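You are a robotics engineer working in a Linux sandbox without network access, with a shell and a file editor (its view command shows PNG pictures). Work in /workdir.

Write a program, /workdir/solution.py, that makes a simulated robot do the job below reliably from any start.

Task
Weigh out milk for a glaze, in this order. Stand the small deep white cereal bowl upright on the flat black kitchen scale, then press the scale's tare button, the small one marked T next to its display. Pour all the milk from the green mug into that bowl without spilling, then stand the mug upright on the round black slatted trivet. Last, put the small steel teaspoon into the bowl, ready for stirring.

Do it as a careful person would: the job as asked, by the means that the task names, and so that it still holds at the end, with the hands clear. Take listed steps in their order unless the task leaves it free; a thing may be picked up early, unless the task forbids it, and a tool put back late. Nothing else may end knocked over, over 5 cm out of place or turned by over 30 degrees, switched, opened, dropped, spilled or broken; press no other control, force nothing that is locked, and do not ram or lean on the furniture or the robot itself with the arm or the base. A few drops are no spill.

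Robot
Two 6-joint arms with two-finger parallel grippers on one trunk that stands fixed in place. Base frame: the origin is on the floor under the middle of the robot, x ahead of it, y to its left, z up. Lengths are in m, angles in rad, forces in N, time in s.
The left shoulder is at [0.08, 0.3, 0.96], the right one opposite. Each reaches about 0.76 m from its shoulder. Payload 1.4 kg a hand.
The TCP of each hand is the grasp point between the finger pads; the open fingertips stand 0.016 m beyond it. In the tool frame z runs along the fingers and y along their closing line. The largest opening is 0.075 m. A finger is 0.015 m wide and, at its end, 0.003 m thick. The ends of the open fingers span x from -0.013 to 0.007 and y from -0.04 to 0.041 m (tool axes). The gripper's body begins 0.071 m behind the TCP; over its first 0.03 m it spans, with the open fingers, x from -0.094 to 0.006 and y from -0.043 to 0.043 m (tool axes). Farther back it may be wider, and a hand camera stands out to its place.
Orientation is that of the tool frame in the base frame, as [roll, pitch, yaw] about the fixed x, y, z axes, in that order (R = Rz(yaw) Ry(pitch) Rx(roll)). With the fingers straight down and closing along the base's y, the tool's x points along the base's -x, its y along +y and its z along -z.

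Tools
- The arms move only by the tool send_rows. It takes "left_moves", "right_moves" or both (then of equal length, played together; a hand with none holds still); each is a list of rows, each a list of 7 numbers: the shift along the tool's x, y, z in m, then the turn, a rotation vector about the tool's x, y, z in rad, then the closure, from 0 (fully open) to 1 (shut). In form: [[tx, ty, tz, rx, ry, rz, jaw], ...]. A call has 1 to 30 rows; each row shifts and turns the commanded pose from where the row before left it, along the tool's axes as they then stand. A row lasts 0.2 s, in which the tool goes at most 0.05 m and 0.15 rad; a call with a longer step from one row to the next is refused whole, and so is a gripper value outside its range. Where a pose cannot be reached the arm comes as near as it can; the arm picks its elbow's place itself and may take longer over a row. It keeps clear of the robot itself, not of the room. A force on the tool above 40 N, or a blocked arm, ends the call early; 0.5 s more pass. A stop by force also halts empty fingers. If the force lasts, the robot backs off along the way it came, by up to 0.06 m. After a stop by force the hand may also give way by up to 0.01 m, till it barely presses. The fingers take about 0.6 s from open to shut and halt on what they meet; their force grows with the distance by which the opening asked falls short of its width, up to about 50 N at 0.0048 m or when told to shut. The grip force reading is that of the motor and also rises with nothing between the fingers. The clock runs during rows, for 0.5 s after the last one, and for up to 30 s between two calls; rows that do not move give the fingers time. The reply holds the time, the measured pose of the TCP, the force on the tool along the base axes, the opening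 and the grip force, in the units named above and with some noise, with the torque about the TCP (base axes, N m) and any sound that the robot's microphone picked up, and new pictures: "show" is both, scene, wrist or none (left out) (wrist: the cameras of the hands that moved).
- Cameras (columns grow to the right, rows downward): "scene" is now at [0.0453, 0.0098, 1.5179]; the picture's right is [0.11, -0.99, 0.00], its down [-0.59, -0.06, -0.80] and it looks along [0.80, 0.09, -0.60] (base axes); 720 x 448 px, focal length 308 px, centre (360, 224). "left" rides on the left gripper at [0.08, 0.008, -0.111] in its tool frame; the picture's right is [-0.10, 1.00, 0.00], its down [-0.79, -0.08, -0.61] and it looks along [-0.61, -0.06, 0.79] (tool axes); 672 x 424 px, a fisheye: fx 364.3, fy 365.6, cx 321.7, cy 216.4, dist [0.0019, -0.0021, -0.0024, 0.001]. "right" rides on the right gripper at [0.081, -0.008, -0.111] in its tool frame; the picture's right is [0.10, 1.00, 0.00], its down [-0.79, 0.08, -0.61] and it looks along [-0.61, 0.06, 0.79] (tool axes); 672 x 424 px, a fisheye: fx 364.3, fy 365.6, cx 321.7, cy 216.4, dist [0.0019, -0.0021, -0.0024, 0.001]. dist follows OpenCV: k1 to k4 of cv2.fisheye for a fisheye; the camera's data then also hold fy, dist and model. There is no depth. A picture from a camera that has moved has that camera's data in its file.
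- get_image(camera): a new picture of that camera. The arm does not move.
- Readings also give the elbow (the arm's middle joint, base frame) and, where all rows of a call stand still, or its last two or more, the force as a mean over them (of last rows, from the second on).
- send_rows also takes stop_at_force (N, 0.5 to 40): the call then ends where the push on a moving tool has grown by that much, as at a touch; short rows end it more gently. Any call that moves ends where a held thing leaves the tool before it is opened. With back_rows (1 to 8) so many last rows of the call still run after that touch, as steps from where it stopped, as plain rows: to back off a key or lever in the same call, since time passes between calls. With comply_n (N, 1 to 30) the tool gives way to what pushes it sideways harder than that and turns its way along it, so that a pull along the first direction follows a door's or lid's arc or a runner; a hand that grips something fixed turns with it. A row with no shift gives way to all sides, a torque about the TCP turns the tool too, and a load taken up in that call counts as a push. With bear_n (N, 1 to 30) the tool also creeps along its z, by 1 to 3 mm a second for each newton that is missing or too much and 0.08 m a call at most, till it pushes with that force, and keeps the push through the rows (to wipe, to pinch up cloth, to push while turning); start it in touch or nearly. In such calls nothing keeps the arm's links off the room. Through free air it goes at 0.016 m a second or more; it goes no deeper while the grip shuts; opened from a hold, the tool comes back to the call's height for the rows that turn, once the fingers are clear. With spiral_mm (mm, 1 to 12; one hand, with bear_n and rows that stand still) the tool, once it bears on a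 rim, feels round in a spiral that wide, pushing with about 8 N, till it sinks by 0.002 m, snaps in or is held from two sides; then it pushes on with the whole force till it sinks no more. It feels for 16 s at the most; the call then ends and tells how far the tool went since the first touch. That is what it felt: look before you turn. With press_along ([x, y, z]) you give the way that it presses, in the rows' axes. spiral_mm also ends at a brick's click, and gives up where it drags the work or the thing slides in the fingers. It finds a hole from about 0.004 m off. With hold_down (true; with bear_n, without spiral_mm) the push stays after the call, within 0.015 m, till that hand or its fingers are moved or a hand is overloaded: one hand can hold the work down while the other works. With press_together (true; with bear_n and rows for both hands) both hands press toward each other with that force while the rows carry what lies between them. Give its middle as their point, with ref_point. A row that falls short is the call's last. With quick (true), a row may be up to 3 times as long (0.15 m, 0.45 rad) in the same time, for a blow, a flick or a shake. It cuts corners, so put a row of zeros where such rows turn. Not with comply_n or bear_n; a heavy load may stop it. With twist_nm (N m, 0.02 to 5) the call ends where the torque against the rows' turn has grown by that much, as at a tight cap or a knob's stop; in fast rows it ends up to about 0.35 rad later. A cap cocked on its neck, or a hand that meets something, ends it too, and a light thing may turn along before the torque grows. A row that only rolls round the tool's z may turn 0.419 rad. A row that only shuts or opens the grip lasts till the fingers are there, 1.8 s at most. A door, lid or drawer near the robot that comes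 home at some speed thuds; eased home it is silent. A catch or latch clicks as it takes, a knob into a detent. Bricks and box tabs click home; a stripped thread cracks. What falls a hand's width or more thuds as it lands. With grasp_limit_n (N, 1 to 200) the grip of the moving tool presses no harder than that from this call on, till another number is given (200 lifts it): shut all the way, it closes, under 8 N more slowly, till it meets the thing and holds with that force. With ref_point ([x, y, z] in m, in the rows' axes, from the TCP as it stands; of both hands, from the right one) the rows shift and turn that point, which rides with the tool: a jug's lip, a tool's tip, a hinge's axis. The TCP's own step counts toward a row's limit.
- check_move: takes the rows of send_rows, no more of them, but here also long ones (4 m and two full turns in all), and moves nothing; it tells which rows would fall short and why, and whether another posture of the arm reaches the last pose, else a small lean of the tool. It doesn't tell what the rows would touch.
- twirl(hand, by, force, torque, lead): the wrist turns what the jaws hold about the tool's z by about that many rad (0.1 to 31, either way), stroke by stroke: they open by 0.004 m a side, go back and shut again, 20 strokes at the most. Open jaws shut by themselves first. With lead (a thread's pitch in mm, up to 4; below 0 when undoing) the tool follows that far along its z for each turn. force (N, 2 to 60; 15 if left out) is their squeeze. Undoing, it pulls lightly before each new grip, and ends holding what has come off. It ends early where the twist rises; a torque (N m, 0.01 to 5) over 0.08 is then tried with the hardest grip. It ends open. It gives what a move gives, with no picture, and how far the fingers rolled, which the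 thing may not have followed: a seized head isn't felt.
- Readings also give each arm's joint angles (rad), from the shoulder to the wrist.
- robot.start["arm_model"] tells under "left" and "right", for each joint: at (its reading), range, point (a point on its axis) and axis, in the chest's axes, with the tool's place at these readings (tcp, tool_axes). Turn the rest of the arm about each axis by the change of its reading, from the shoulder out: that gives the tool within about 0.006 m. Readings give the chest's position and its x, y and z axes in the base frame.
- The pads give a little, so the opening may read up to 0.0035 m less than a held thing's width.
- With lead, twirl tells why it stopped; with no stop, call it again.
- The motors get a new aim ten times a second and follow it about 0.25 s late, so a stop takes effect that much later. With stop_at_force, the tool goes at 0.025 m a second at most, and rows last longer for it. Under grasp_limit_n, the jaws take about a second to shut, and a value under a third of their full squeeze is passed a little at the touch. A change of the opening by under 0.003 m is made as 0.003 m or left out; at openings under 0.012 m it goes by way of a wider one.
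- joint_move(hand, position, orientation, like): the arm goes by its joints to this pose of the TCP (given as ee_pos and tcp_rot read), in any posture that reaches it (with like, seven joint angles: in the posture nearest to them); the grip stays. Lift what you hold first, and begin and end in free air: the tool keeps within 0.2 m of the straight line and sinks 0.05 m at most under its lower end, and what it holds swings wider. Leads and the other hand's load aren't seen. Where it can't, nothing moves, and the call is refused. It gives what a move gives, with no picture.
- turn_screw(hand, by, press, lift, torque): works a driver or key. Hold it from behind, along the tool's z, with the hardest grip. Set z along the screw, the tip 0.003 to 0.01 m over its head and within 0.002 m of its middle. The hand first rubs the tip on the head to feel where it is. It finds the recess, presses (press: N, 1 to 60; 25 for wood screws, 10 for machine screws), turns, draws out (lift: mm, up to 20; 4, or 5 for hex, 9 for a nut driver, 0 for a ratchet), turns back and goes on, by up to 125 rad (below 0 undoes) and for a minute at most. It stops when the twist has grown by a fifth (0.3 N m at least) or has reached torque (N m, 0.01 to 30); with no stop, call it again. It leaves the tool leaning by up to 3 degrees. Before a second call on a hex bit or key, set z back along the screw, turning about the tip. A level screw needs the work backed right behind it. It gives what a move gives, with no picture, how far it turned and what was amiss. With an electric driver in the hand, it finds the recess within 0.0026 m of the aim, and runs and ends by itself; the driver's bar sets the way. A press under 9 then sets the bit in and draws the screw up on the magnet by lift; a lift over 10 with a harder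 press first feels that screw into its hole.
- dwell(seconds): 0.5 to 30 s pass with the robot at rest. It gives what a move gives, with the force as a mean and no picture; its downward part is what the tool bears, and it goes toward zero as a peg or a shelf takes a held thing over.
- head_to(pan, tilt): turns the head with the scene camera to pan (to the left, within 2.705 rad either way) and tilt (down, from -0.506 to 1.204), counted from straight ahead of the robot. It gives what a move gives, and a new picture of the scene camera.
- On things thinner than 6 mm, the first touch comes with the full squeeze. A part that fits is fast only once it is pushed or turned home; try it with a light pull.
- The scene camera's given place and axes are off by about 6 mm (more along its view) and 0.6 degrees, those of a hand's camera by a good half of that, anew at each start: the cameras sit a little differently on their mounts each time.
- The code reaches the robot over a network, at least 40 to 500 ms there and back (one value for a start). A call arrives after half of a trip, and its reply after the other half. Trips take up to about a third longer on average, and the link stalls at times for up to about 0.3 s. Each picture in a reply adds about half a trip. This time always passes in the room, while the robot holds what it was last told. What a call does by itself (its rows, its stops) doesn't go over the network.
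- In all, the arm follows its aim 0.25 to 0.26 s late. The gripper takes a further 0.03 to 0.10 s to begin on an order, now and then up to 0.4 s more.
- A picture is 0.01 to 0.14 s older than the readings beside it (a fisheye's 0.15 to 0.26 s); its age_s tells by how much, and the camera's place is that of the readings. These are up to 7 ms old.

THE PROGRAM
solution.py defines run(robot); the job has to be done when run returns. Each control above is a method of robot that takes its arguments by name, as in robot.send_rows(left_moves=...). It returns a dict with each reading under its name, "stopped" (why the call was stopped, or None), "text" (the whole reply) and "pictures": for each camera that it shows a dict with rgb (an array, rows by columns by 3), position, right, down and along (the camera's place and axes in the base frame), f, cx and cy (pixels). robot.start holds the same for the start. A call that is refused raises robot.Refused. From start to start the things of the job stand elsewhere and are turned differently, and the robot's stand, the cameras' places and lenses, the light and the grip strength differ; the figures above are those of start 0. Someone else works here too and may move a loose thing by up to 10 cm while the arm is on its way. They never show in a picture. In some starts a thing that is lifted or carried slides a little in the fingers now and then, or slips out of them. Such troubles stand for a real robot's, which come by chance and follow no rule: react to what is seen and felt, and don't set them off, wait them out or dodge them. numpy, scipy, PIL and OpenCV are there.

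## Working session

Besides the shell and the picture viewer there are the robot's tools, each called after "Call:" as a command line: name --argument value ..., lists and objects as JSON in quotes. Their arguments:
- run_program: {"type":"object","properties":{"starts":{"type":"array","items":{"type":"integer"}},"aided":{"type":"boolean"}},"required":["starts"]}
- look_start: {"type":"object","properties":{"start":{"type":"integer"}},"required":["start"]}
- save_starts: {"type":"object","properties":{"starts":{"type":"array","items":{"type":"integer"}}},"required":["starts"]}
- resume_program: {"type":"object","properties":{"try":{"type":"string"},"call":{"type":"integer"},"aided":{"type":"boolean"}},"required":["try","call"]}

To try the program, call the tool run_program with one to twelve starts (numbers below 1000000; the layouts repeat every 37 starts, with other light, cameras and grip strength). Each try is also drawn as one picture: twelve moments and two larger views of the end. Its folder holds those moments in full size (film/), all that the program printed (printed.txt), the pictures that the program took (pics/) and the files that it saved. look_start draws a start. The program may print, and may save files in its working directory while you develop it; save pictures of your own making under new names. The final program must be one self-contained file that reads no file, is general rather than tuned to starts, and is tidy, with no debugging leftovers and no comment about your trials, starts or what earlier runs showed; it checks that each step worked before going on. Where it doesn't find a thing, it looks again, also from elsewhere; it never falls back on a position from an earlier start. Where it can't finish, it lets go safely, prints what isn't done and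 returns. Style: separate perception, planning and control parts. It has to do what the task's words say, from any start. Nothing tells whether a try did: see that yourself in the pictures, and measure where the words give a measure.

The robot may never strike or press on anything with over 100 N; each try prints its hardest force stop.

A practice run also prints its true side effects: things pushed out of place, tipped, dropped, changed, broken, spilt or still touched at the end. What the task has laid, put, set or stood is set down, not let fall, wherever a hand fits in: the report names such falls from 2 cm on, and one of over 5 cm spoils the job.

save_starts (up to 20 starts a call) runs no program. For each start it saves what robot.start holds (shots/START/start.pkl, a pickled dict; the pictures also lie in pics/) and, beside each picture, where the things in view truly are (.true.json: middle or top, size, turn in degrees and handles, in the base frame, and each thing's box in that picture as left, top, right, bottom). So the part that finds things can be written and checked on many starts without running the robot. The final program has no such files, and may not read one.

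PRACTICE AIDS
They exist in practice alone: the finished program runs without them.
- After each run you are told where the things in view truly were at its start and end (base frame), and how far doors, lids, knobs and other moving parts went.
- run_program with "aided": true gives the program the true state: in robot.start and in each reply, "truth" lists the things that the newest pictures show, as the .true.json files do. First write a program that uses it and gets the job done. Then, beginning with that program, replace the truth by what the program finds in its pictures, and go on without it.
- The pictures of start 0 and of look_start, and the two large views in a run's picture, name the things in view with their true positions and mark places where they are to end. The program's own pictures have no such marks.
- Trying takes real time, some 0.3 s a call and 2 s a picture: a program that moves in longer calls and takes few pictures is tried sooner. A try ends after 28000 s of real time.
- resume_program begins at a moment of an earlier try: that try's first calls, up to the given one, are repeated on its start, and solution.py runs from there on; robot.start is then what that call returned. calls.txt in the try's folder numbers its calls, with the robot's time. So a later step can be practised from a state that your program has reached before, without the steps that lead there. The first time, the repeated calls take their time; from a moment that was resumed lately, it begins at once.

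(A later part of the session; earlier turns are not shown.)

```bash
cd /workdir; cat src/c_find.py src/d_plan.py
```

```text
SPOON_BOWL_AT = 0.047
SPOON_REACH = 0.73
SPOON_SCORE = 0.15


def spoon_scores(belief, picture, places, yaws):
    """For each pose, how much a spoon's shape stands out from the table round it, as steel or as a
    dark line. Shapes that run on beyond the spoon's ends count less."""
    gap = max(0.003, 2.5 / picture.camera.pixels_per_metre(places.mean(0)))
    x = np.linspace(-0.066, 0.066, 23)
    half, z = np.interp(x, SPOON[:, 0], SPOON[:, 1]), np.interp(x, SPOON[:, 0], SPOON[:, 2])
    lines = [np.column_stack([x, y, z]) for y in (-half - gap, -0.6 * half, 0 * half, 0.6 * half, half + gap)]
    ends = [SPOON[end] * [1, 0, 1] + [sign * (gap + extra), 0, 0]
            for sign, end in ((-1, 0), (1, -1)) for extra in (0.002, 0.008, 0.016)]
    shape, beyond = placed(np.vstack(lines), places, yaws), placed(np.array(ends), places, yaws)
    ridge, overrun = -0.1, 0.0
    for kind in ("steel", "dark"):
        across, seen = (array.reshape(len(places), 5, -1) for array in picture.values(kind, shape))
        flanks = across[:, [0, 4]]
        ridge = np.clip(across[:, 1:4] - flanks.max(1, keepdims=True), ridge, 0.3)
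        table = np.median(flanks, axis=(1, 2))[:, None]
        overrun = np.clip(picture.values(kind, beyond)[0] - table - 0.08, overrun, 0.3)
    ridge = ridge.mean(1) * seen.all(1)
    overrun *= belief.gaps(beyond, ["table", "spoon"]) > 0.012
    return 0.5 * (ridge[:, x < 0.026].mean(1) + ridge[:, x > 0.026].mean(1)) - 0.7 * overrun.mean(1)


def find_spoon(belief, picture, region):
    """The pose of the teaspoon within a region, or None. Patches of steel suggest where its bowl is;
    those on other things, or far beyond the arm's reach, do not count."""
    grid = table_grid(region, 0.003)
    steel, seen = picture.values("steel", grid + 0.01 * UP)
    patches = (cv2.GaussianBlur(steel, (0, 0), 2.5) - cv2.GaussianBlur(steel, (0, 0), 7)) * seen
    peaks = (patches == cv2.dilate(patches, np.ones((7, 7)))) & (patches > 0.03)
    centres = grid[peaks][np.argsort(-patches[peaks])]
    centres = centres[belief.unhidden(centres + 0.01 * UP, picture.camera.pose.p, OUTLINED)]

    def best_near(guess, step, yaw_step, yaw_count):
        _, centre, yaw = guess
        steps = np.array(list(product(range(-2, 3), range(-2, 3), range(-yaw_count, yaw_count + 1))))
        yaws, centres = yaw + yaw_step * steps[:, 2], centre + step * steps * [1, 1, 0]
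        places = centres - SPOON_BOWL_AT * np.column_stack([np.cos(yaws), np.sin(yaws), 0 * yaws])
        scores = spoon_scores(belief, picture, places, yaws) - (places[:, 0] > SPOON_REACH)
        k = np.argmax(scores)
        return scores[k], centres[k], yaws[k]

    guesses = [best_near((0.0, centre, 0.0), 0.004, rad(4), 45) for centre in centres[:40]]
    guesses = [best_near(best_near(guess, 0.002, rad(1.5), 4), 0.0007, rad(0.5), 3)
               for guess in sorted(guesses, key=lambda guess: -guess[0])[:4]]
    score, centre, yaw = max(guesses, key=lambda guess: guess[0], default=(0.0, None, None))
    return upright(centre - SPOON_BOWL_AT * heading(yaw), yaw) if score > SPOON_SCORE else None


def steel_in_bowl(belief, picture):
    """The share of the white bowl's mouth through which something thin and dark shows."""
    steps = np.arange(-0.062, 0.0621, 0.001)
    grid = np.stack(np.meshgrid(steps, steps, [BOWL_H]), axis=-1)[:, :, 0]
    values, seen = picture.values("bright", belief.thing("bowl") @ grid)
    inside = seen & (np.hypot(grid[..., 0], grid[..., 1]) < 0.058)
    strokes = cv2.morphologyEx(np.where(inside, values, values.min()), cv2.MORPH_BLACKHAT, np.ones((25, 25), np.uint8))
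    return float(np.sum(inside & (strokes > 0.15)) / max(inside.sum(), 1))


HANDLE_YAWS = rad(np.arange(-180, 180, 2))


def handle_votes(belief, picture):
    """For each way that the mug may face, how well the picture shows a handle there: as green
    where it would stand out from the mug, and as a lighter band where it would lie before it."""
    mug, eye = belief.thing("mug"), picture.camera.pose.p
    points = placed(spread(MUG_HANDLE, 14, closed=False), mug.p[None], HANDLE_YAWS)
    glaze, seen = picture.values("glaze", points)
    stands_out = seen & belief.unhidden(points, eye, ("mug", "bowl"), behind=0.12)
    before = seen & ~stands_out & belief.unhidden(points, eye, ("mug", "bowl")) & (points[..., 2] > mug.p[2] + 0.05)
    aside = 0.011 * unit(np.cross(UP, mug.p - eye))
    left, middle, right = (picture.values("bright", points + k * aside)[0] for k in (-1, 0, 1))
    band = np.clip((middle - np.maximum(left, right)) / 0.1, -0.3, 1) * (glaze > 0)
    return (np.clip(glaze / 0.12, -1, 1) * stands_out + (band - 0.2) * before).sum(1)


def handle_yaw(votes):
    """The way that the mug faces, by the votes of its pictures, or None if they do not tell."""
    weights = np.exp(0.5 * (votes - votes.max()))
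    mean = weights @ np.exp(1j * HANDLE_YAWS) / weights.sum()
    return float(np.angle(mean)) if votes.max() > -2 and abs(mean) > 0.99 else None


def display_width(belief, picture):
    """The share of the scale's display that its text spans, or None if the display is not in plain view."""
    xs, ys = np.linspace(-0.45, 0.45, 91), np.linspace(-0.33, 0.33, 16)
    grid = np.stack(np.meshgrid(xs * DISPLAY_W, ys * DISPLAY_D, [0.0]), axis=-1)[:, :, 0]
    points = belief.thing("scale") @ (grid + DISPLAY_AT)
    values, seen = picture.values("bright", points)
    seen &= belief.unhidden(points, picture.camera.pose.p, ("mug", "bowl"))
    strokes = cv2.morphologyEx(values, cv2.MORPH_BLACKHAT, np.ones((1, 17), np.uint8))
    ink = np.sort(strokes, axis=0)[-2]
    width = float(np.ptp(xs[ink >= 0.35 * ink.max()]))
    return width if seen.all() and ink.max() > 0.12 and width > 0.38 else None


# ======================================================================================
# Planning
# ======================================================================================

def hand_spheres(opening):
    """Spheres (x, y, z, radius in tool axes) that outline a hand."""
    finger = np.array([[-0.003, 0.002, 0.013, 0.004], [-0.001, 0.003, 0.0, 0.004], [-0.017, 0.003, 0.0, 0.004],
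                       [-0.003, 0.007, -0.02, 0.007], [-0.028, 0.006, -0.02, 0.007],
                       [-0.008, 0.013, -0.052, 0.013], [-0.044, 0.012, -0.052, 0.013]]) + [0, opening / 2, 0, 0]
    body = [[x, y, -0.086, 0.015] for x in (-0.08, -0.044, -0.008) for y in (-0.035, 0.0, 0.035)]
    camera = [[0.088, -0.012, -0.12, 0.016], [0.088, 0.012, -0.12, 0.016], [0.05, 0, -0.117, 0.01]]
    wrist = [[-0.044, 0, z, 0.038] for z in (-0.13, -0.17, -0.2)]
    return np.vstack([finger, finger * [1, -1, 1, 1], body, camera, wrist])


def thing_spheres(name, pose, swell=0.0):
    """Spheres that outline a thing at a pose."""
    if name == "spoon":
        return np.column_stack([pose @ (SPOON * [1, 0, 1]), SPOON[:, 1] + swell])
    rings = BOWL_WALL if name == "bowl" else [(MUG_R, z) for z in np.linspace(0, MUG_H, 9)]
    points = pose @ np.vstack([circle(radius, z, 16) for radius, z in rings])
    return np.column_stack([points, np.full(len(points), swell)])


def stood_off(pose, share=1.0):
    """The pose from which the fingers come in to a grasp, or that share of the way to it."""
    return pose.shifted(share * (0.012 * UP - 0.042 * pose.R[:, 2]))


class Planner:
    """Tells which poses one arm can take, how much room the hand has there, and how it gets there."""

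    def __init__(self, side, belief):
        self.side, self.belief, self.kinematics = side, belief, belief.kinematics[side]

    def pose_at(self, q):
        read = self.kinematics.pose(q)
        return read.twisted(self.belief.hand_errors(self.side, q, read.R) @ self.belief.mean)

    def joints(self, pose):
        """The motor angles that truly put the hand at this pose, and the stretch that is left."""
        q, slack = self.kinematics.solve(pose)
        for _ in range(2 if slack > -0.04 else 0):
            error = self.belief.hand_errors(self.side, q, pose.R) @ self.belief.mean
            q, slack = self.kinematics.solve(pose.twisted(-error))
        return q, slack

    def margin(self, pose):
        """About how far the pose lies inside the arm's range (m)."""
        q, slack = self.joints(pose)
        return min(slack, 0.15 * (self.kinematics.room(q) - 0.03))

    def pulled_in(self, pose, slack=0.003):
        """The pose, drawn level toward the shoulder as far as the arm's length asks."""
        for _ in range(4):
            missing = slack - self.joints(pose)[1]
            if missing < 1e-4:
                break
            pose = pose.shifted(-missing * heading(self.kinematics.bearing(pose @ self.kinematics.wrist)))
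        return pose

    def clearance(self, pose, spheres, ignore=()):
        return float(np.min(self.belief.gaps(pose @ spheres[:, :3], ignore) - spheres[:, 3]))

    def route(self, start, goal, opening, level=False):
        """Poses by way of which the hand and its load get to the goal clear of everything: along
        straight lines where the load has to stay level, else by the joints."""
        spheres, load = hand_spheres(opening), self.belief.carried(self.side)
        if load:
            spheres = np.vstack([spheres, thing_spheres(load, self.belief.in_hand(load))])
        wanted = 0.018 if level else 0.03
        ends = [(pose.p, self.clearance(pose, spheres) - 0.003) for pose in (start, goal)]

        def spare(a, b):
            qa, qb = self.joints(a)[0], self.joints(b)[0]
            poses = [a.toward(b, s) if level else self.pose_at(qa + s * (qb - qa)) for s in np.linspace(0, 1, 14)[1:]]
            return min(self.clearance(pose, spheres) - min(wanted, *(gap + 0.1 * norm(pose.p - p) for p, gap in ends))
                       for pose in poses)

        best = (-np.inf, None)
        lifts = (0.0, 0.02, 0.045, 0.07, 0.11) if level else (0.0, 0.04, 0.08, 0.13)
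        for first, last in sorted(product(lifts, lifts), key=sum):
            stops = [self.pulled_in(pose.shifted(lift * UP)) for pose, lift in ((start, first), (goal, last)) if lift]
            stops.append(self.pulled_in(goal))
            best = max(best, (min(map(spare, [start] + stops, stops)), stops), key=lambda route: route[0])
            if best[0] >= 0:
                break
        return best[1]

    def parking(self):
        sign = self.kinematics.sign
        return tool_at(self.kinematics.base + [0.24, 0.1 * sign, 0.1], 0.3 * sign, rad(62))

    def viewpoint(self, target, pitch, swing=0.0, roll=0.0):
        """A free pose near the one asked for, from which the hand's camera looks at the target."""
        bearing = self.kinematics.bearing(target)
        for share, distance, lower in product((1.0, 0.6, 0.0), np.arange(0.14, 0.3, 0.02), rad([0, 8, 16])):
            pose = tool_at(target, bearing + share * swing, pitch - lower, roll, point=(0, 0, distance))
            if self.margin(pose) > 0.015 and self.clearance(pose, hand_spheres(FULL_OPENING)) > 0.04:
                return pose
        raise Setback("there is no free place to look from")


def first_fitting(candidates, margin_of, wanted, what):
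    """The first candidate with the margin that is wanted, else the one with the widest margin."""
    best = (0.0, None)
    for candidate in candidates:
        best = max(best, (margin_of(candidate), candidate), key=lambda pair: pair[0])
        if best[0] >= wanted:
            break
    if best[1] is None:
        raise Setback(f"there is no way to {what}")
    return best[1]


def plan_set_down(plan, name, spot):
    """The way that a held thing is to face when it is stood on a spot."""
    now, in_hand = plan.belief.thing(name), plan.belief.in_hand(name)
    kept = now.yaw + plan.kinematics.bearing(spot) - plan.kinematics.bearing(now.p)

    def margin_of(yaw):
        pose = upright(spot, yaw) @ in_hand.inverse()
        return min(plan.margin(pose) + 0.01, plan.clearance(pose, hand_spheres(0.045)))

    return first_fitting(kept + rad(sorted(range(-90, 91, 6), key=abs)), margin_of, 0.018, f"set the {name} down")


# ---- the bowl and the scale

BOWL_OPENING = 0.036
FINGERTIP = np.array([0.0, 0.0, 0.0175])


def bowl_spot(belief):
    """The middle of the scale's plate, or a little nearer to the arms where that is far for them."""
    spot, shift = belief.thing("scale") @ [0, 0.008, SCALE_H], np.zeros(3)
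    for side, easy_reach in (("right", 0.74), ("left", 0.68)):
        arm = belief.kinematics[side]
        shift -= max(arm.distance(spot + shift) - easy_reach, 0) * heading(arm.bearing(spot))
    return spot + shift * 0.03 / max(norm(shift), 0.03)


def rim_pinch(around, lean, flare=rad(18), depth=0.027, wall=0.004):
    """The pose, in the bowl's frame, that pinches its wall at an angle round it, leaning along the rim."""
    out = heading(around)
    down, along = -np.sin(flare) * out - np.cos(flare) * UP, np.sign(lean) * np.cross(UP, out)
    cos, sin = np.cos(lean), abs(np.sin(lean))
    x, z = sin * down - cos * along, cos * down + sin * along
    R = np.column_stack([x, np.cross(z, x), z])
    chord = depth * sin / cos + 0.015 * cos
    radius = (BOWL_R + np.sqrt((BOWL_R - wall) ** 2 - (chord / 2) ** 2)) / 2
    corner = BOWL_H * UP + radius * out + depth * down + (depth * sin / cos - chord / 2) * along
    return Pose(corner - R @ [0.003, 0, 0.017], R)


def plan_bowl_grasp(plan, spot):
    """The most upright pinch, in the bowl's frame, with which the arm also reaches the spot."""
    bowl = plan.belief.thing("bowl")
    bearing = plan.kinematics.bearing(bowl.p)
    placed_at = upright(spot, bowl.yaw + plan.kinematics.bearing(spot) - bearing)
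    choices = product((10, 20, 30, 37, 44, 50, 56, 62), (0, 20, 35, 50, 65, 80), (1, -1))
    grasps = (rim_pinch(bearing - bowl.yaw + np.pi + sign * rad(aside), sign * rad(lean)) for lean, aside, sign in choices)

    def margin_of(grasp):
        poses = bowl @ grasp, placed_at @ grasp, placed_at.shifted(0.02 * UP) @ grasp
        room = min(plan.clearance(pose, hand_spheres(BOWL_OPENING), ["bowl"]) for pose in poses[:2])
        return min(room - 0.005, *map(plan.margin, poses))

    return first_fitting(grasps, margin_of, 0.008, "carry the bowl to the scale")


def plan_press(plans):
    """The side of the arm that is to press the tare button, and the pose, in the scale's frame, at
    which its shut fingers just touch it."""
    scale = plans[0].belief.thing("scale")
    button = scale @ BUTTON
    choices = product((54, 50, 46), plans, (0, 15, -15, 30, -30), (-80, 80))
    presses = ((plan, tool_at(button, plan.kinematics.bearing(button) + rad(swing), rad(pitch), rad(roll), FINGERTIP))
               for pitch, plan, swing, roll in choices)

    def margin_of(press):
        plan, pose = press
        room = plan.clearance(pose, hand_spheres(0.0), ["scale", "table"])
        return min(room, plan.margin(pose.shifted(0.015 * UP)) + 0.005)

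    plan, pose = first_fitting(presses, margin_of, 0.016, "reach the tare button")
    return plan.side, scale.inverse() @ pose


# ---- the mug

HANDLE_OPENING = 0.045
HANDLE_PITCHES = rad([30, 27, 24, 35, 21])
PINCH_PITCHES = rad([22, 19, 16, 13])


def handle_grasp(pitch, skew=0.0):
    """The pose, in the mug's frame, that takes it by the handle."""
    return tool_at(np.array([0.064, 0, 0.09 - 0.046 * pitch]), np.pi + skew, pitch)


def body_pinch(bearing, pitch, depth):
    """The pose, in the mug's frame, that pinches its body. The mug is a little wider than the
    fingers open, so their tips stop `depth` short of its axis."""
    return tool_at(0.089 * UP - depth * heading(bearing), bearing, pitch, point=(-0.011, 0, 0.017))


def room_at_mug(plan, pose, opening=FULL_OPENING):
    """The room that the hand has to take a pose at the mug, and to come in to it."""
    room = plan.margin(pose) + 0.003
    for stage in (pose, stood_off(pose)) if room > 0 else ():
        room = min(room, plan.clearance(stage, hand_spheres(opening), ["mug", "handle"]))
    return room


def plan_handle_grasp(plan, mug, pitches, skews=(0,)):
    """A grasp by the handle for the mug at this pose, or None."""
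    if np.cos(mug.yaw - plan.kinematics.bearing(mug.p)) > -0.2:
        return None
    grasps = (handle_grasp(pitch, rad(skew)) for skew, pitch in product(skews, pitches))
    return next((grasp for grasp in grasps if room_at_mug(plan, mug @ grasp, HANDLE_OPENING) > 0.009), None)


def mug_places(plan):
    """Free places near the mug that lie amid the other things, and so on the table."""
    belief, mug = plan.belief, plan.belief.thing("mug")
    feet = [belief.thing(name) @ circle(radius, 0, 12) for name, radius in
            (("scale", SCALE_W / 2), ("trivet", TRIVET_R), ("mug", MUG_R), ("spoon", 0.015)) if name in belief.resting()]
    hull = cv2.convexHull(np.vstack(feet)[:, :2].astype(np.float32))
    out = heading(plan.kinematics.bearing(mug.p))
    places = [mug.p - back * out + aside * np.cross(UP, out)
              for back, aside in product(np.arange(0, 0.16, 0.025), np.arange(-0.075, 0.08, 0.025))]

    def free(place):
        way = mug.p + np.linspace(0, 1, 9)[:, None] * (place - mug.p) + 0.012 * UP
        gaps = plan.belief.gaps(way, ["mug", "handle", "table"]) - MUG_R
        inside = cv2.pointPolygonTest(hull, place[:2].tolist(), True)
        return gaps.min() >= min(gaps[0] - 0.001, 0.012) and gaps[-1] > 0.012 and inside > MUG_R

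    return [mug.p] + [place for place in places if norm(place - mug.p) > 0.001 and free(place)]


def plan_mug_turn(plan, pitches, depth):
    """The next pinch (in the mug's frame) and the pose to slide the mug to with it, on the shortest
    way to a mug whose handle can be taken. Angles are counted in steps from the handle."""
    mug, step, steps = plan.belief.thing("mug"), rad(10), np.arange(36)
    clear_of_handle = np.abs(wrap(steps * step)) < rad(85)
    handle = np.column_stack([MUG_HANDLE[1:-1], np.full(len(MUG_HANDLE) - 2, 0.007)])

    def room(place, k, pitch):
        return room_at_mug(plan, upright(place, mug.yaw) @ body_pinch(k * step, pitch, depth))

    def handle_is_free(pose):
        return plan.clearance(pose, handle, ["mug", "handle", "table"]) > 0.004

    def effort_left(place):
        """For each turn of the mug, the number of pinches that it would still need at this place."""
        poses = [upright(place, mug.yaw + k * step) for k in steps]
        fits = np.array([plan_handle_grasp(plan, pose, pitches) is not None for pose in poses])
        effort = np.where(fits, 0.15 * sum(~np.roll(fits, shift) for shift in (-2, -1, 1, 2)), np.inf)
        facing = np.cos(mug.yaw + steps * step - plan.kinematics.bearing(place)) > 0.2
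        pinches = [k for k in steps[facing & all(map(handle_is_free, poses))] if room(place, k, PINCH_PITCHES[0]) > 0.013]
        for _, a, b in product(range(3), pinches, pinches):
            effort = np.where(np.roll(clear_of_handle, a), np.minimum(effort, 1 + np.roll(effort, a - b)), effort)
        return effort

    def slides_freely(pinch, goal, least):
        poses = (mug.toward(goal, share) for share in np.linspace(1, 0, 9)[:-1])
        return all(room_at_mug(plan, pose @ pinch) > least and handle_is_free(pose) for pose in poses)

    picks = [(a, pitch, min(room(mug.p, a, pitch), 0.014)) for a, pitch in product(steps[clear_of_handle], PINCH_PITCHES)]
    options = []
    for place in mug_places(plan):
        effort, way = effort_left(place), norm(place - mug.p)
        for (a, pitch, spare), k in product(picks, range(-14, 15)):
            if spare > 0.005 and np.isfinite(effort[k]) and (k or way):
                cost = effort[k] + 1.5 * way + 0.01 * abs(k) - 2 * pitch - 70 * spare
                options.append((cost, a, pitch, spare, k, place))
    for _, a, pitch, spare, k, place in sorted(options, key=lambda option: option[0]):
        pinch, goal = body_pinch(a * step, pitch, depth), upright(place, mug.yaw + k * step)
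        if slides_freely(pinch, goal, spare - 0.002):
            return pinch, goal
    raise Setback("there is no way to turn the mug's handle toward the hand")


class Pour:
    """A way to tip the mug to the left over the bowl. The lip moves in over the rim as the mug
    tips, and stays as low as the room between mug and bowl allows."""

    TOP = rad(116)
    TILTS, BACK = rad([0, 20, 40, 70, 116]), [0.105, 0.07, 0.045, 0.035, 0.015]
    HEIGHTS = np.arange(0.02, 0.13, 0.004)

    def __init__(self, plan, in_hand):
        self.plan, self.in_hand = plan, in_hand
        self.margin, self.short, self.lip, self.ways = -np.inf, 0.0, 0.0, (0.0, 0.0)
        for short in (0.0, 0.01, 0.02, 0.03):
            for lip in rad([-90, -80, -100, -70, -110, -60]):
                margins, ways = zip(*(self.best_way(tilt, short, lip) for tilt in (rad(45), self.TOP)))
                if min(margins) > self.margin + 0.001:
                    self.margin, self.short, self.lip, self.ways = min(margins), short, lip, ways
            if self.margin > 0.008:
                break

    def best_way(self, tilt, short, lip):
        """The margin of reach at one tilt, and the direction of pouring that gives it."""
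        return max((min(self.plan.margin(self.pose_for(tilt, short, lip, way)), 0.015) - 0.002 * abs(way - np.pi / 2), way)
                   for way in rad(np.arange(45, 136, 15)))

    def pose_for(self, tilt, short, lip, way):
        bowl = self.plan.belief.thing("bowl")
        bearing = self.plan.kinematics.bearing(bowl.p)
        toward = heading(bearing + way)
        R = turn(np.cross(UP, toward) * tilt) @ turn(UP * (bearing + way - lip))
        at = bowl.p + BOWL_H * UP - np.interp(tilt, self.TILTS, self.BACK) * toward - short * heading(bearing)
        pose = Pose(at - R @ (MUG_R * heading(lip) + MUG_H * UP), R) @ self.in_hand.inverse()
        spheres = np.vstack([hand_spheres(0.014), thing_spheres("mug", self.in_hand, 0.006)])
        points = pose @ spheres[:, :3] + self.HEIGHTS[:, None, None] * UP
        room = np.min(self.plan.belief.gaps(points, ["mug", "handle", "spoon"]) - spheres[:, 3], axis=1)
        return pose.shifted(np.interp(0.012, np.maximum.accumulate(room), self.HEIGHTS) * UP)

    def pose(self, tilt):
        """The hand's pose at a tilt, for the mug as it now sits in the fingers."""
        self.in_hand = self.plan.belief.in_hand("mug")
        return self.pose_for(tilt, self.short, self.lip, np.interp(tilt, [rad(45), self.TOP], self.ways))


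def pouring_pitches(plan):
    """The pitches of the grasp by the handle with which the arm reaches over the bowl best."""
    margins = np.array([Pour(plan, handle_grasp(pitch).inverse()).margin for pitch in HANDLE_PITCHES])
    if margins.max() < -0.005:
        raise Setback("the bowl is out of reach for pouring")
    return HANDLE_PITCHES[margins >= min(0.005, margins.max() - 0.003)]


# ---- the spoon

SPOON_OPENING = 0.032
SPOON_RELEASE = 0.02
SPOON_HELD_AT = -0.018


def plan_spoon_grasp(plan):
    """The pose, in the spoon's frame, that has the shut fingertips on the table under its arched handle."""
    spoon = plan.belief.thing("spoon")
    choices = sorted(product((20, 12, 28), range(-32, 33, 4), range(-24, 25, 4)),
                     key=lambda c: abs(c[0] - 20) + abs(c[1]) + 0.7 * abs(c[2]))
    turns = (turn(UP * rad(skew)) @ turn([rad(aside), 0, 0]) @ turn([0, -rad(lean), 0]) @ np.diag([1, -1, -1])
             for lean, aside, skew in choices)
    grasps = (Pose([SPOON_HELD_AT, 0, 0.009] - R @ [-0.002, 0, 0.006], R) for R in turns)

    def margin_of(grasp):
        room = plan.clearance(spoon @ grasp, hand_spheres(SPOON_OPENING), ["spoon", "table"])
        return min(room, plan.margin(spoon @ grasp), plan.margin((spoon @ grasp).shifted(0.02 * UP)) + 0.003)

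    return first_fitting(grasps, margin_of, 0.006, "take the spoon")


def plan_spoon_rest(plan):
    """The hand's pose, in the bowl's frame, at which the held spoon lies as flat in the bowl as the fingers allow."""
    bowl, in_hand = plan.belief.thing("bowl"), plan.belief.in_hand("spoon")
    bearing, shaft = plan.kinematics.bearing(bowl.p), spread(SPOON * [1, 0, 1], 40, closed=False)
    wall = bowl @ np.vstack([circle(radius - 0.002, z, 72) for radius, z in [*spread(BOWL_WALL[2:], 6, False), BOWL_WALL[-1]]])
    hand, options = hand_spheres(SPOON_RELEASE), []
    for swing, pitch, roll in product(range(-45, 46, 15), range(0, 56, 6), range(-105, 106, 5)):
        pose = tool_at(bowl.p + 0.013 * UP, bearing + rad(swing), rad(pitch), rad(roll), in_hand @ shaft[-1])
        along = (pose @ in_hand).R[:, 0]
        slope = np.arcsin(-along[2])
        for past in (0.02, 0.01, 0.0, -0.01) if rad(32) < slope < rad(60) else ():
            options.append((slope - 4 * past + 0.1 * abs(rad(swing)), pose.shifted(past * unit(along * [1, 1, 0]))))

    def off_wall(points):
        return np.linalg.norm(points[:, None] - wall, axis=-1).min(1) - 0.002

    def margin_of(pose):
        room = min(plan.margin(pose), plan.margin(pose.shifted(0.05 * UP)) + 0.01)
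        for stage in (pose, pose.shifted(-0.015 * pose.R[:, 2])) if room > 0 else ():
            room = min(room, np.min(off_wall(stage @ hand[:, :3]) - hand[:, 3]), plan.clearance(stage, hand, ["bowl"]))
        return min(room, off_wall(pose @ in_hand @ shaft).min() + 0.003) if room > 0 else room

    poses = (pose for _, pose in sorted(options, key=lambda option: option[0]))
    return bowl.inverse() @ first_fitting(poses, margin_of, 0.008, "lay the spoon into the bowl")
```

```bash
cd /workdir; cat src/e_ctl.py; cat dev/hooks.py dev/build.sh dev/mk.sh dev/pr.sh
```

```text
# ======================================================================================
# Control
# ======================================================================================

class Link:
    """The robot, with its newest readings and the sounds heard so far."""

    def __init__(self, robot):
        self.robot, self.reply, self.sounds = robot, robot.start, []

    def call(self, tool, **arguments):
        try:
            reply = getattr(self.robot, tool)(**arguments)
        except self.robot.Refused as refusal:
            raise Setback(f"{tool} was refused: {refusal}") from refusal
        self.sounds.append(reply.get("heard") or "")
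        self.reply = {**self.reply, **reply}
        return self.reply


class Arm:
    """Moves one hand through true poses. The joints are soft and stick, so the command leads the
    aim by the friction, by the sag under a load, and by whatever else the readings show."""

    FRICTION = rad([0.15, 0.8, 0.65, 0.5, 0.33, 0.33])
    SOFTNESS = 1 / np.array([80, 80, 80, 10, 10, 10])
    ROW_TIME = 0.2

    def __init__(self, side, link, belief):
        self.side, self.link, self.belief = side, link, belief
        self.plan = Planner(side, belief)
        self.kinematics = self.plan.kinematics
        self.closure, self.parked = 0.0, False
        self.weight, self.weight_at = 0.0, np.zeros(3)
        self.restart(read_pose(link.reply, side))

    def restart(self, command):
        self.command = command
        self.aim = self.kinematics.solve(command)[0]
        self.lead, self.bias = np.zeros(6), np.zeros(6)

    @property
    def opening(self):
        return self.link.reply[self.side + "_opening"]

    @property
    def pose(self):
        """Where the hand truly is."""
        return self.belief.hand(self.side)

    @property
    def aimed(self):
        """Where the hand is meant to be."""
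        return self.plan.pose_at(self.aim)

    def sag(self, q):
        """How far the joints give for each newton that the hand carries."""
        lever = self.kinematics.pose(q).R @ self.weight_at
        return self.SOFTNESS * (self.kinematics.jacobian(q).T @ np.r_[np.cross(lever, -UP), -UP])

    def weigh(self):
        """The load on the hand, reckoned from how far the joints hang from their aim."""
        sag = self.sag(self.aim)
        hang = read_joints(self.link.reply, self.side) - self.aim
        trust = sag / self.FRICTION ** 2
        return self.weight + (hang - self.bias) @ trust / (sag @ trust)

    def rows_through(self, path, weight=None):
        """Rows along a path of joint angles, over which the load made up for changes to `weight`."""
        rows = []
        weights = np.linspace(self.weight, self.weight if weight is None else weight, len(path) + 1)[1:]
        for q, self.weight in zip(path, weights):
            self.lead = np.clip(self.lead + 3 * (q - self.aim), -self.FRICTION, self.FRICTION)
            self.bias *= np.exp(-norm(q - self.aim) / 0.5)
            self.aim = q
            motors = q + self.lead + self.bias - self.weight * self.sag(q)
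            motors[2] = max(motors[2], self.kinematics.straight + 0.1)
            motors = np.clip(motors, *(self.kinematics.limits + [0.01, -0.01]).T)
            origin, goal = self.command, self.kinematics.pose(motors)
            twist = origin.twist_to(goal)
            count = 1 + int(max(norm(twist[:3]) / 0.145, norm(twist[3:]) / 0.048))
            for k in range(1, count + 1):
                target = origin.toward(goal, k / count)
                step = self.command.inverse() @ target
                rows.append([*step.p.tolist(), *turn_of(step.R).tolist(), self.closure])
                self.command = target
        return rows

    def send(self, rows, **options):
        try:
            for first in range(0, len(rows), 30):
                reply = self.link.call("send_rows", **{self.side + "_moves": rows[first:first + 30]}, **options)
                if reply["stopped"]:
                    raise Setback(f"the {self.side} hand was stopped: {reply['stopped']}")
        except Setback:
            self.restart(read_pose(self.link.reply, self.side))
            raise

    def follow(self, pose_at, speed, turn_rate, in_joints=False, weight=None):
        """Follow a path, given as a function of the share done, with a gentle start and end."""
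        as_pose = self.kinematics.pose if in_joints else (lambda pose: pose)
        probes = [as_pose(pose_at(share)) for share in np.linspace(0, 1, 9)]
        twists = np.array([a.twist_to(b) for a, b in zip(probes, probes[1:])])
        seconds = max(np.linalg.norm(twists[:, 3:], axis=1).sum() / speed,
                      np.linalg.norm(twists[:, :3], axis=1).sum() / turn_rate,
                      0.0 if weight is None else abs(weight - self.weight) / 2.5)
        count = int(np.ceil(seconds / self.ROW_TIME)) + 1
        pace = np.minimum(np.minimum(np.arange(count) + 0.7, np.arange(count)[::-1] + 0.7), 3.0)
        path = [pose_at(share) for share in np.cumsum(pace) / pace.sum()]
        if not in_joints:
            path = [self.plan.joints(self.plan.pulled_in(pose))[0] for pose in path]
        self.parked = False
        self.send(self.rows_through(path, weight))

    def line(self, goal, speed=0.07, turn_rate=0.4, weight=None):
        origin = self.aimed
        self.follow(lambda share: origin.toward(goal, share), speed, turn_rate, weight=weight)

    def travel(self, goal, speed=0.17):
        """Go to a pose by the joints, round whatever stands in the way."""
        for stop in self.plan.route(self.aimed, goal, self.opening):
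            origin, target = self.aim, self.plan.joints(stop)[0]
            self.follow(lambda share: origin + share * (target - origin), speed, 3.3 * speed, in_joints=True)

    def carry(self, goal):
        """Go to a pose along straight lines, which keep the load level."""
        for stop in self.plan.route(self.aimed, goal, self.opening, level=True):
            self.line(stop)

    def settle(self, goal, tolerance=0.002, tries=2):
        """Creep until the readings put the hand at the goal."""
        goal = self.plan.pulled_in(goal)
        for _ in range(tries):
            twist = self.pose.twist_to(goal)
            if norm(twist[3:]) < tolerance and norm(twist[:3]) < 10 * tolerance:
                break
            target = self.plan.joints(goal)[0]
            J = self.kinematics.jacobian(target) * np.array([0.15] * 3 + [1.0] * 3)[:, None]
            error = np.linalg.solve(J.T @ J + 0.015 ** 2 * np.eye(6), J.T @ np.r_[0.15 * twist[:3], twist[3:]])
            reverse = (error * self.lead < 0) & (np.abs(error) > 0.003)
            self.bias += np.clip(error - (target - self.aim), -0.03, 0.03)
            self.lead = np.where(reverse, -0.4 * self.lead, self.lead)
            self.send(self.rows_through([target]))

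    def bear(self, weight, at=None):
        """Where the hand is, take up a load that acts at a point; below 0 the hand presses down."""
        if at is not None:
            self.weight_at = self.aimed.inverse() @ at
        self.line(self.aimed, weight=weight)

    def grip(self, opening, force=200):
        self.closure = float(np.clip(1 - opening / FULL_OPENING, 0, 1))
        self.send([[0.0] * 6 + [self.closure]] * 2, grasp_limit_n=force)

    def park(self):
        """Go out of the way, and command that pose outright, so that rows again start from a known one."""
        if self.parked:
            return
        self.travel(self.plan.parking())
        pose = self.kinematics.pose(self.aim)
        self.link.call("joint_move", hand=self.side, position=pose.p.tolist(),
                       orientation=Rotation.from_matrix(pose.R).as_euler("xyz").tolist())
        self.restart(pose)
        self.parked = True


# ---------------- development hooks ----------------
import pickle, time, functools, traceback, os
NM={'scale':'kitchen scale','bowl':'cereal bowl','mug':'mug','trivet':'trivet','spoon':'teaspoon'}
def tpose(t):
    a=rad(t['yaw']); c=np.array([*t['centre'][:2],t['foot_top_z'][0]])
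    return upright(c-(0.019*heading(a) if t['name']=='mug' else 0),a)
def mm(v): return (np.asarray(v)*1000).round(1).tolist()
def dg(v): return np.degrees(v).round(1).tolist()
def pack(r):
    r=dict(r); r['pictures']={c:{**p,'rgb':cv2.imencode('.png',p['rgb'])[1]} for c,p in r.get('pictures',{}).items()}; return r
class Rec:
    def __init__(s,robot,base=0): s._r=robot; s.base=base; s.start=robot.start; s.Refused=robot.Refused; s.log=[('start',{},pack(robot.start))]; s.truth={t['name']:t for t in robot.start.get('truth') or []}; s.fresh=s.truth; s.t=0
    @property
    def n(s): return s.base+len(s.log)-1
    def __getattr__(s,n):
        def f(**k):
            try: r=getattr(s._r,n)(**k)
            except s.Refused as e:
                s.log.append(('refused',k,{'text':str(e)})); raise
            s.log.append((n,k,pack(r))); s.fresh={t['name']:t for t in r.get('truth') or []}; s.truth.update(s.fresh); s.t=r.get('t',s.t)
            for l in r['text'].split('\n'):
                if not l.startswith(('t:','left_','right_','chest','head','left joints','right joints')) and n not in('get_image','head_to'): print(f'      #{s.n}>',l[:160])
            return r
        return f
    def save(s): pickle.dump(s.log,open('log.pkl','wb'))
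REC=None; DEPTH=[0]; OVER=True
def say(*a): print(f'[{REC.n:3d} {REC.t:5.0f}]'+' '*DEPTH[0],*a)
def show(v):
    if isinstance(v,Arm): return v.side
    if isinstance(v,Pose): return f'{mm(v.p)}'
    if callable(v): return 'f'
    if isinstance(v,np.ndarray): return str(v.round(3).tolist())
    return str(v)
def trace(cls,name,after=None):
    f=getattr(cls,name)
    @functools.wraps(f)
    def g(self,*a,**k):
        say(name,*map(show,a)); DEPTH[0]+=1
        try:
            r=f(self,*a,**k)
            if after: say('->',after(self,r,*a))
            return r
        finally: DEPTH[0]-=1
    setattr(cls,name,g)
def errs(B):
    o=[]
    for n in NM:
        t=REC.fresh.get(NM[n])
        if B.knows(n) and t:
            P=B.thing(n)
            if n in B.carrier:
                c=P@{'bowl':[0,0,.034],'mug':[.019,0,.0475],'spoon':[0,0,.007]}[n]; o.append(f'{n}* {mm(c-t["centre"])} tilt {dg(P.tilt)}')
            else:
                T=tpose(t); o.append(f'{n} {mm((P.p-T.p)[:2])}'+(f' {dg(wrap(P.yaw-T.yaw))}' if n in('scale','mug','spoon') else ''))
    return ' '.join(o)
def overlay(B,pic):
    if not OVER: return
    im=B.link.reply['pictures'][pic.source]['rgb'][...,::-1].copy(); im[pic.free<.5]=im[pic.free<.5]//4*3
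    pts=[]
    for n in OUTLINED:
        if B.knows(n): pts+=[o.seen(pic.camera,P)[0] for o,P in B.curves(pic,n)]
    if B.knows('spoon'): pts.append(pic.camera.project(B.thing('spoon')@(SPOON*[1,0,1])))
    if B.knows('mug'): pts.append(pic.camera.project(B.thing('mug')@MUG_HANDLE))
    if pic.source!='scene': pts+=[o.seen(pic.camera,P)[0][::2] for o,P in B.curves(pic,'fingers')]
    for u in np.vstack(pts) if pts else []: cv2.circle(im,tuple(np.round(np.clip(u,-1e4,1e4)).astype(int).tolist()),1,(0,0,255),-1)
    cv2.putText(im,f'{REC.n} {pic.source}',(5,18),0,.6,(255,255,0),2)
    cv2.imwrite(f'ov_{REC.n:03d}.jpg',im,[1,90])
_update=Belief.update
def update(self,pic):
    h=self.hand(pic.source) if pic.source!='scene' else None
    s=_update(self,pic); overlay(self,pic)
    say(pic.source,{k:round(float(v),2) for k,v in s.items() if v is not None},*(['hand',mm(self.hand(pic.source).p-h.p),dg(norm(h.twist_to(self.hand(pic.source))[:3]))] if h else []),'|',errs(self))
    return s
Belief.update=update
_locate=Belief.locate
def locate(self,pic,name,region):
    r=_locate(self,pic,name,region); overlay(self,pic)
    x=''
    if r: P=self.thing(name); x=f'{mm(P.p)} {dg(P.yaw)} '+('%.2f'%(spoon_scores(self,pic,P.p[None],np.array([P.yaw]))[0] if name=='spoon' else self.support(pic,name)))
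    say('locate',name,r,x,'|',errs(self) if r else ''); return r
Belief.locate=locate
def spy(name,fmt):
    f=globals()[name]
    def g(*a,**k):
        t0=time.process_time(); r=f(*a,**k); x=fmt(r,*a)
        if x is not None: say(name,x,'(%.1fs)'%(time.process_time()-t0))
        return r
    globals()[name]=g
pit=lambda P:dg(np.arcsin(-P.R[2,2]))
spy('steel_in_bowl',lambda r,*a:str(r))
spy('display_width',lambda r,*a:str(r))
spy('handle_yaw',lambda r,v:f'{r and dg(r)} max {v.max():.1f} at {dg(HANDLE_YAWS[np.argmax(v)])}')
spy('plan_bowl_grasp',lambda r,*a:f'pitch {pit(r)}')
spy('plan_press',lambda r,*a:f'{r[0]} pitch {pit(r[1])}')
spy('plan_mug_turn',lambda r,p,*a:f'pitch {pit(r[0])} turn {dg(wrap(r[1].yaw-p.belief.thing("mug").yaw))} move {mm(r[1].p-p.belief.thing("mug").p)}')
spy('pouring_pitches',lambda r,*a:dg(r))
spy('plan_spoon_grasp',lambda r,*a:f'pitch {pit(r)}')
spy('plan_spoon_rest',lambda r,p:f'pitch {pit(r)} slope {dg(np.arcsin(-(r@p.belief.in_hand("spoon")).R[2,0]))}')
for n in ['survey','view','find_handle','set_down','withdraw','turn_mug','take_mug','take_spoon','recover','give_up']: trace(Job,n)
trace(Job,'reach_for',lambda s,r,arm,name,grasp,o:f'pitch {pit(grasp)} off {mm((s.belief.thing(name)@grasp).inverse()@arm.pose.p)} {dg(norm(arm.pose.twist_to(s.belief.thing(name)@grasp)[:3]))}')
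trace(Job,'lift',lambda s,r,arm,*a:f'opening {mm(arm.opening)} weight {arm.weight:.1f}')
_follow=Arm.follow
def follow(self,*a,**k):
    _follow(self,*a,**k); e=self.aimed.twist_to(self.pose)
    if norm(e[3:])>.008: say('lag',self.side,mm(e[3:]),dg(read_joints(self.link.reply,self.side)-self.aim),'lead',dg(self.lead+self.bias))
Arm.follow=follow
_grip=Arm.grip
def grip(self,o,force=200):
    _grip(self,o,force)
    if o<.07 and abs(self.opening-o)>.002: say('grip',mm(o),'->',mm(self.opening))
Arm.grip=grip
STEPS=['begin','stand_bowl','press_tare','pour_milk','stand_mug','lay_spoon']
for n in STEPS:
    def mk(n):
        f=getattr(Job,n)
        def g(self):
            B=self.belief
            st=dict(mean=B.mean,cov=B.cov,anchor={k:(v.p,v.R) for k,v in B.anchor.items()},carrier=B.carrier,last=B.last_joints,reply={k:v for k,v in self.link.reply.items() if k!='pictures'},
                job={k:v for k,v in self.__dict__.items() if isinstance(v,(int,float,bool,str))},taken={k:(v.p,v.R) for k,v in self.taken_from.items()},
                arms=[{k:((v.p,v.R) if isinstance(v,Pose) else v) for k,v in a.__dict__.items() if k not in('link','belief','plan','kinematics')} for a in self.arms])
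            pickle.dump(st,open(f'ck_{REC.n:03d}_{n}.pkl','wb')); say('=====',n)
            return f(self)
        setattr(Job,n,g)
    mk(n)
RESUME=None; UNTIL=None
#CONFIG
class Until(Exception): pass
def run(robot):
    global REC
    t0=time.process_time()
    if RESUME:
        st=pickle.load(open(RESUME,'rb')); nm=os.path.basename(RESUME)[:-4].split('_',2); REC=Rec(robot,int(nm[1])); REC.start={**st['reply'],**robot.start}
        job=Job(REC); B=job.belief; B.mean,B.cov,B.carrier,B.last_joints=st['mean'],st['cov'],st['carrier'],st['last']; B.anchor={k:Pose(*v) for k,v in st['anchor'].items()}
        job.__dict__.update(st['job']); job.taken_from={k:Pose(*v) for k,v in st['taken'].items()}
        for a,d in zip(job.arms,st['arms']): a.__dict__.update({k:(Pose(*v) if k=='command' else v) for k,v in d.items()})
        for n in STEPS[:STEPS.index(nm[2])]: setattr(job,n,lambda:None)
    else:
        REC=Rec(robot); job=Job(REC)
    if UNTIL:
        for n in STEPS[STEPS.index(UNTIL)+1:]: setattr(job,n,lambda:None)
    try: job.do()
    except Exception: print(traceback.format_exc())
    finally: REC.save()
    say('cpu %.0f'%(time.process_time()-t0))
#!/bin/bash
# usage: build.sh ['python config line']
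cd /workdir; bash dev/mk.sh; python - "$1" <<'P'
import sys
open('solution.py','w').write(open('dev/sol.py').read()+open('dev/hooks.py').read().replace('#CONFIG',sys.argv[1]))
P
python -m py_compile solution.py && python -m pyflakes dev/sol.py 2>/dev/null; true
#!/bin/bash
cd /workdir; cat src/[a-z]_*.py > dev/sol.py
#!/bin/bash
# compact view of a run's prints: pr.sh RUN [from [to]] (call numbers)
f=$(ls -d /workdir/runs/$1*)/printed.txt
python3 - $f ${2:-0} ${3:-9999} <<'P'
import sys,re
n=0
for l in open(sys.argv[1]):
    m=re.match(r'\[ *(\d+)',l); n=int(m.group(1)) if m else n
    if int(sys.argv[2])<=n<=int(sys.argv[3]) and 'stops so far' not in l:
        l=l.rstrip().replace("'","").replace(', ',' ')
        if ' | ' in l and 'locate' not in l:
            a,b=l.split(' | '); keep=[x for x in re.findall(r'\w+\*? \[[^]]*\](?: tilt)?(?: -?[\d.]+)?',b) if '*' in x or x.startswith('scale') or (x.startswith('mug') and 'right' in a)]
            l=a+' | '+' '.join(keep)
        elif 'locate' in l: l=l.split(' | ')[0]
        print(l[:170].replace('trivet:','t').replace('scale:','s').replace('bowl:','b').replace('mug:','m'))
P
```

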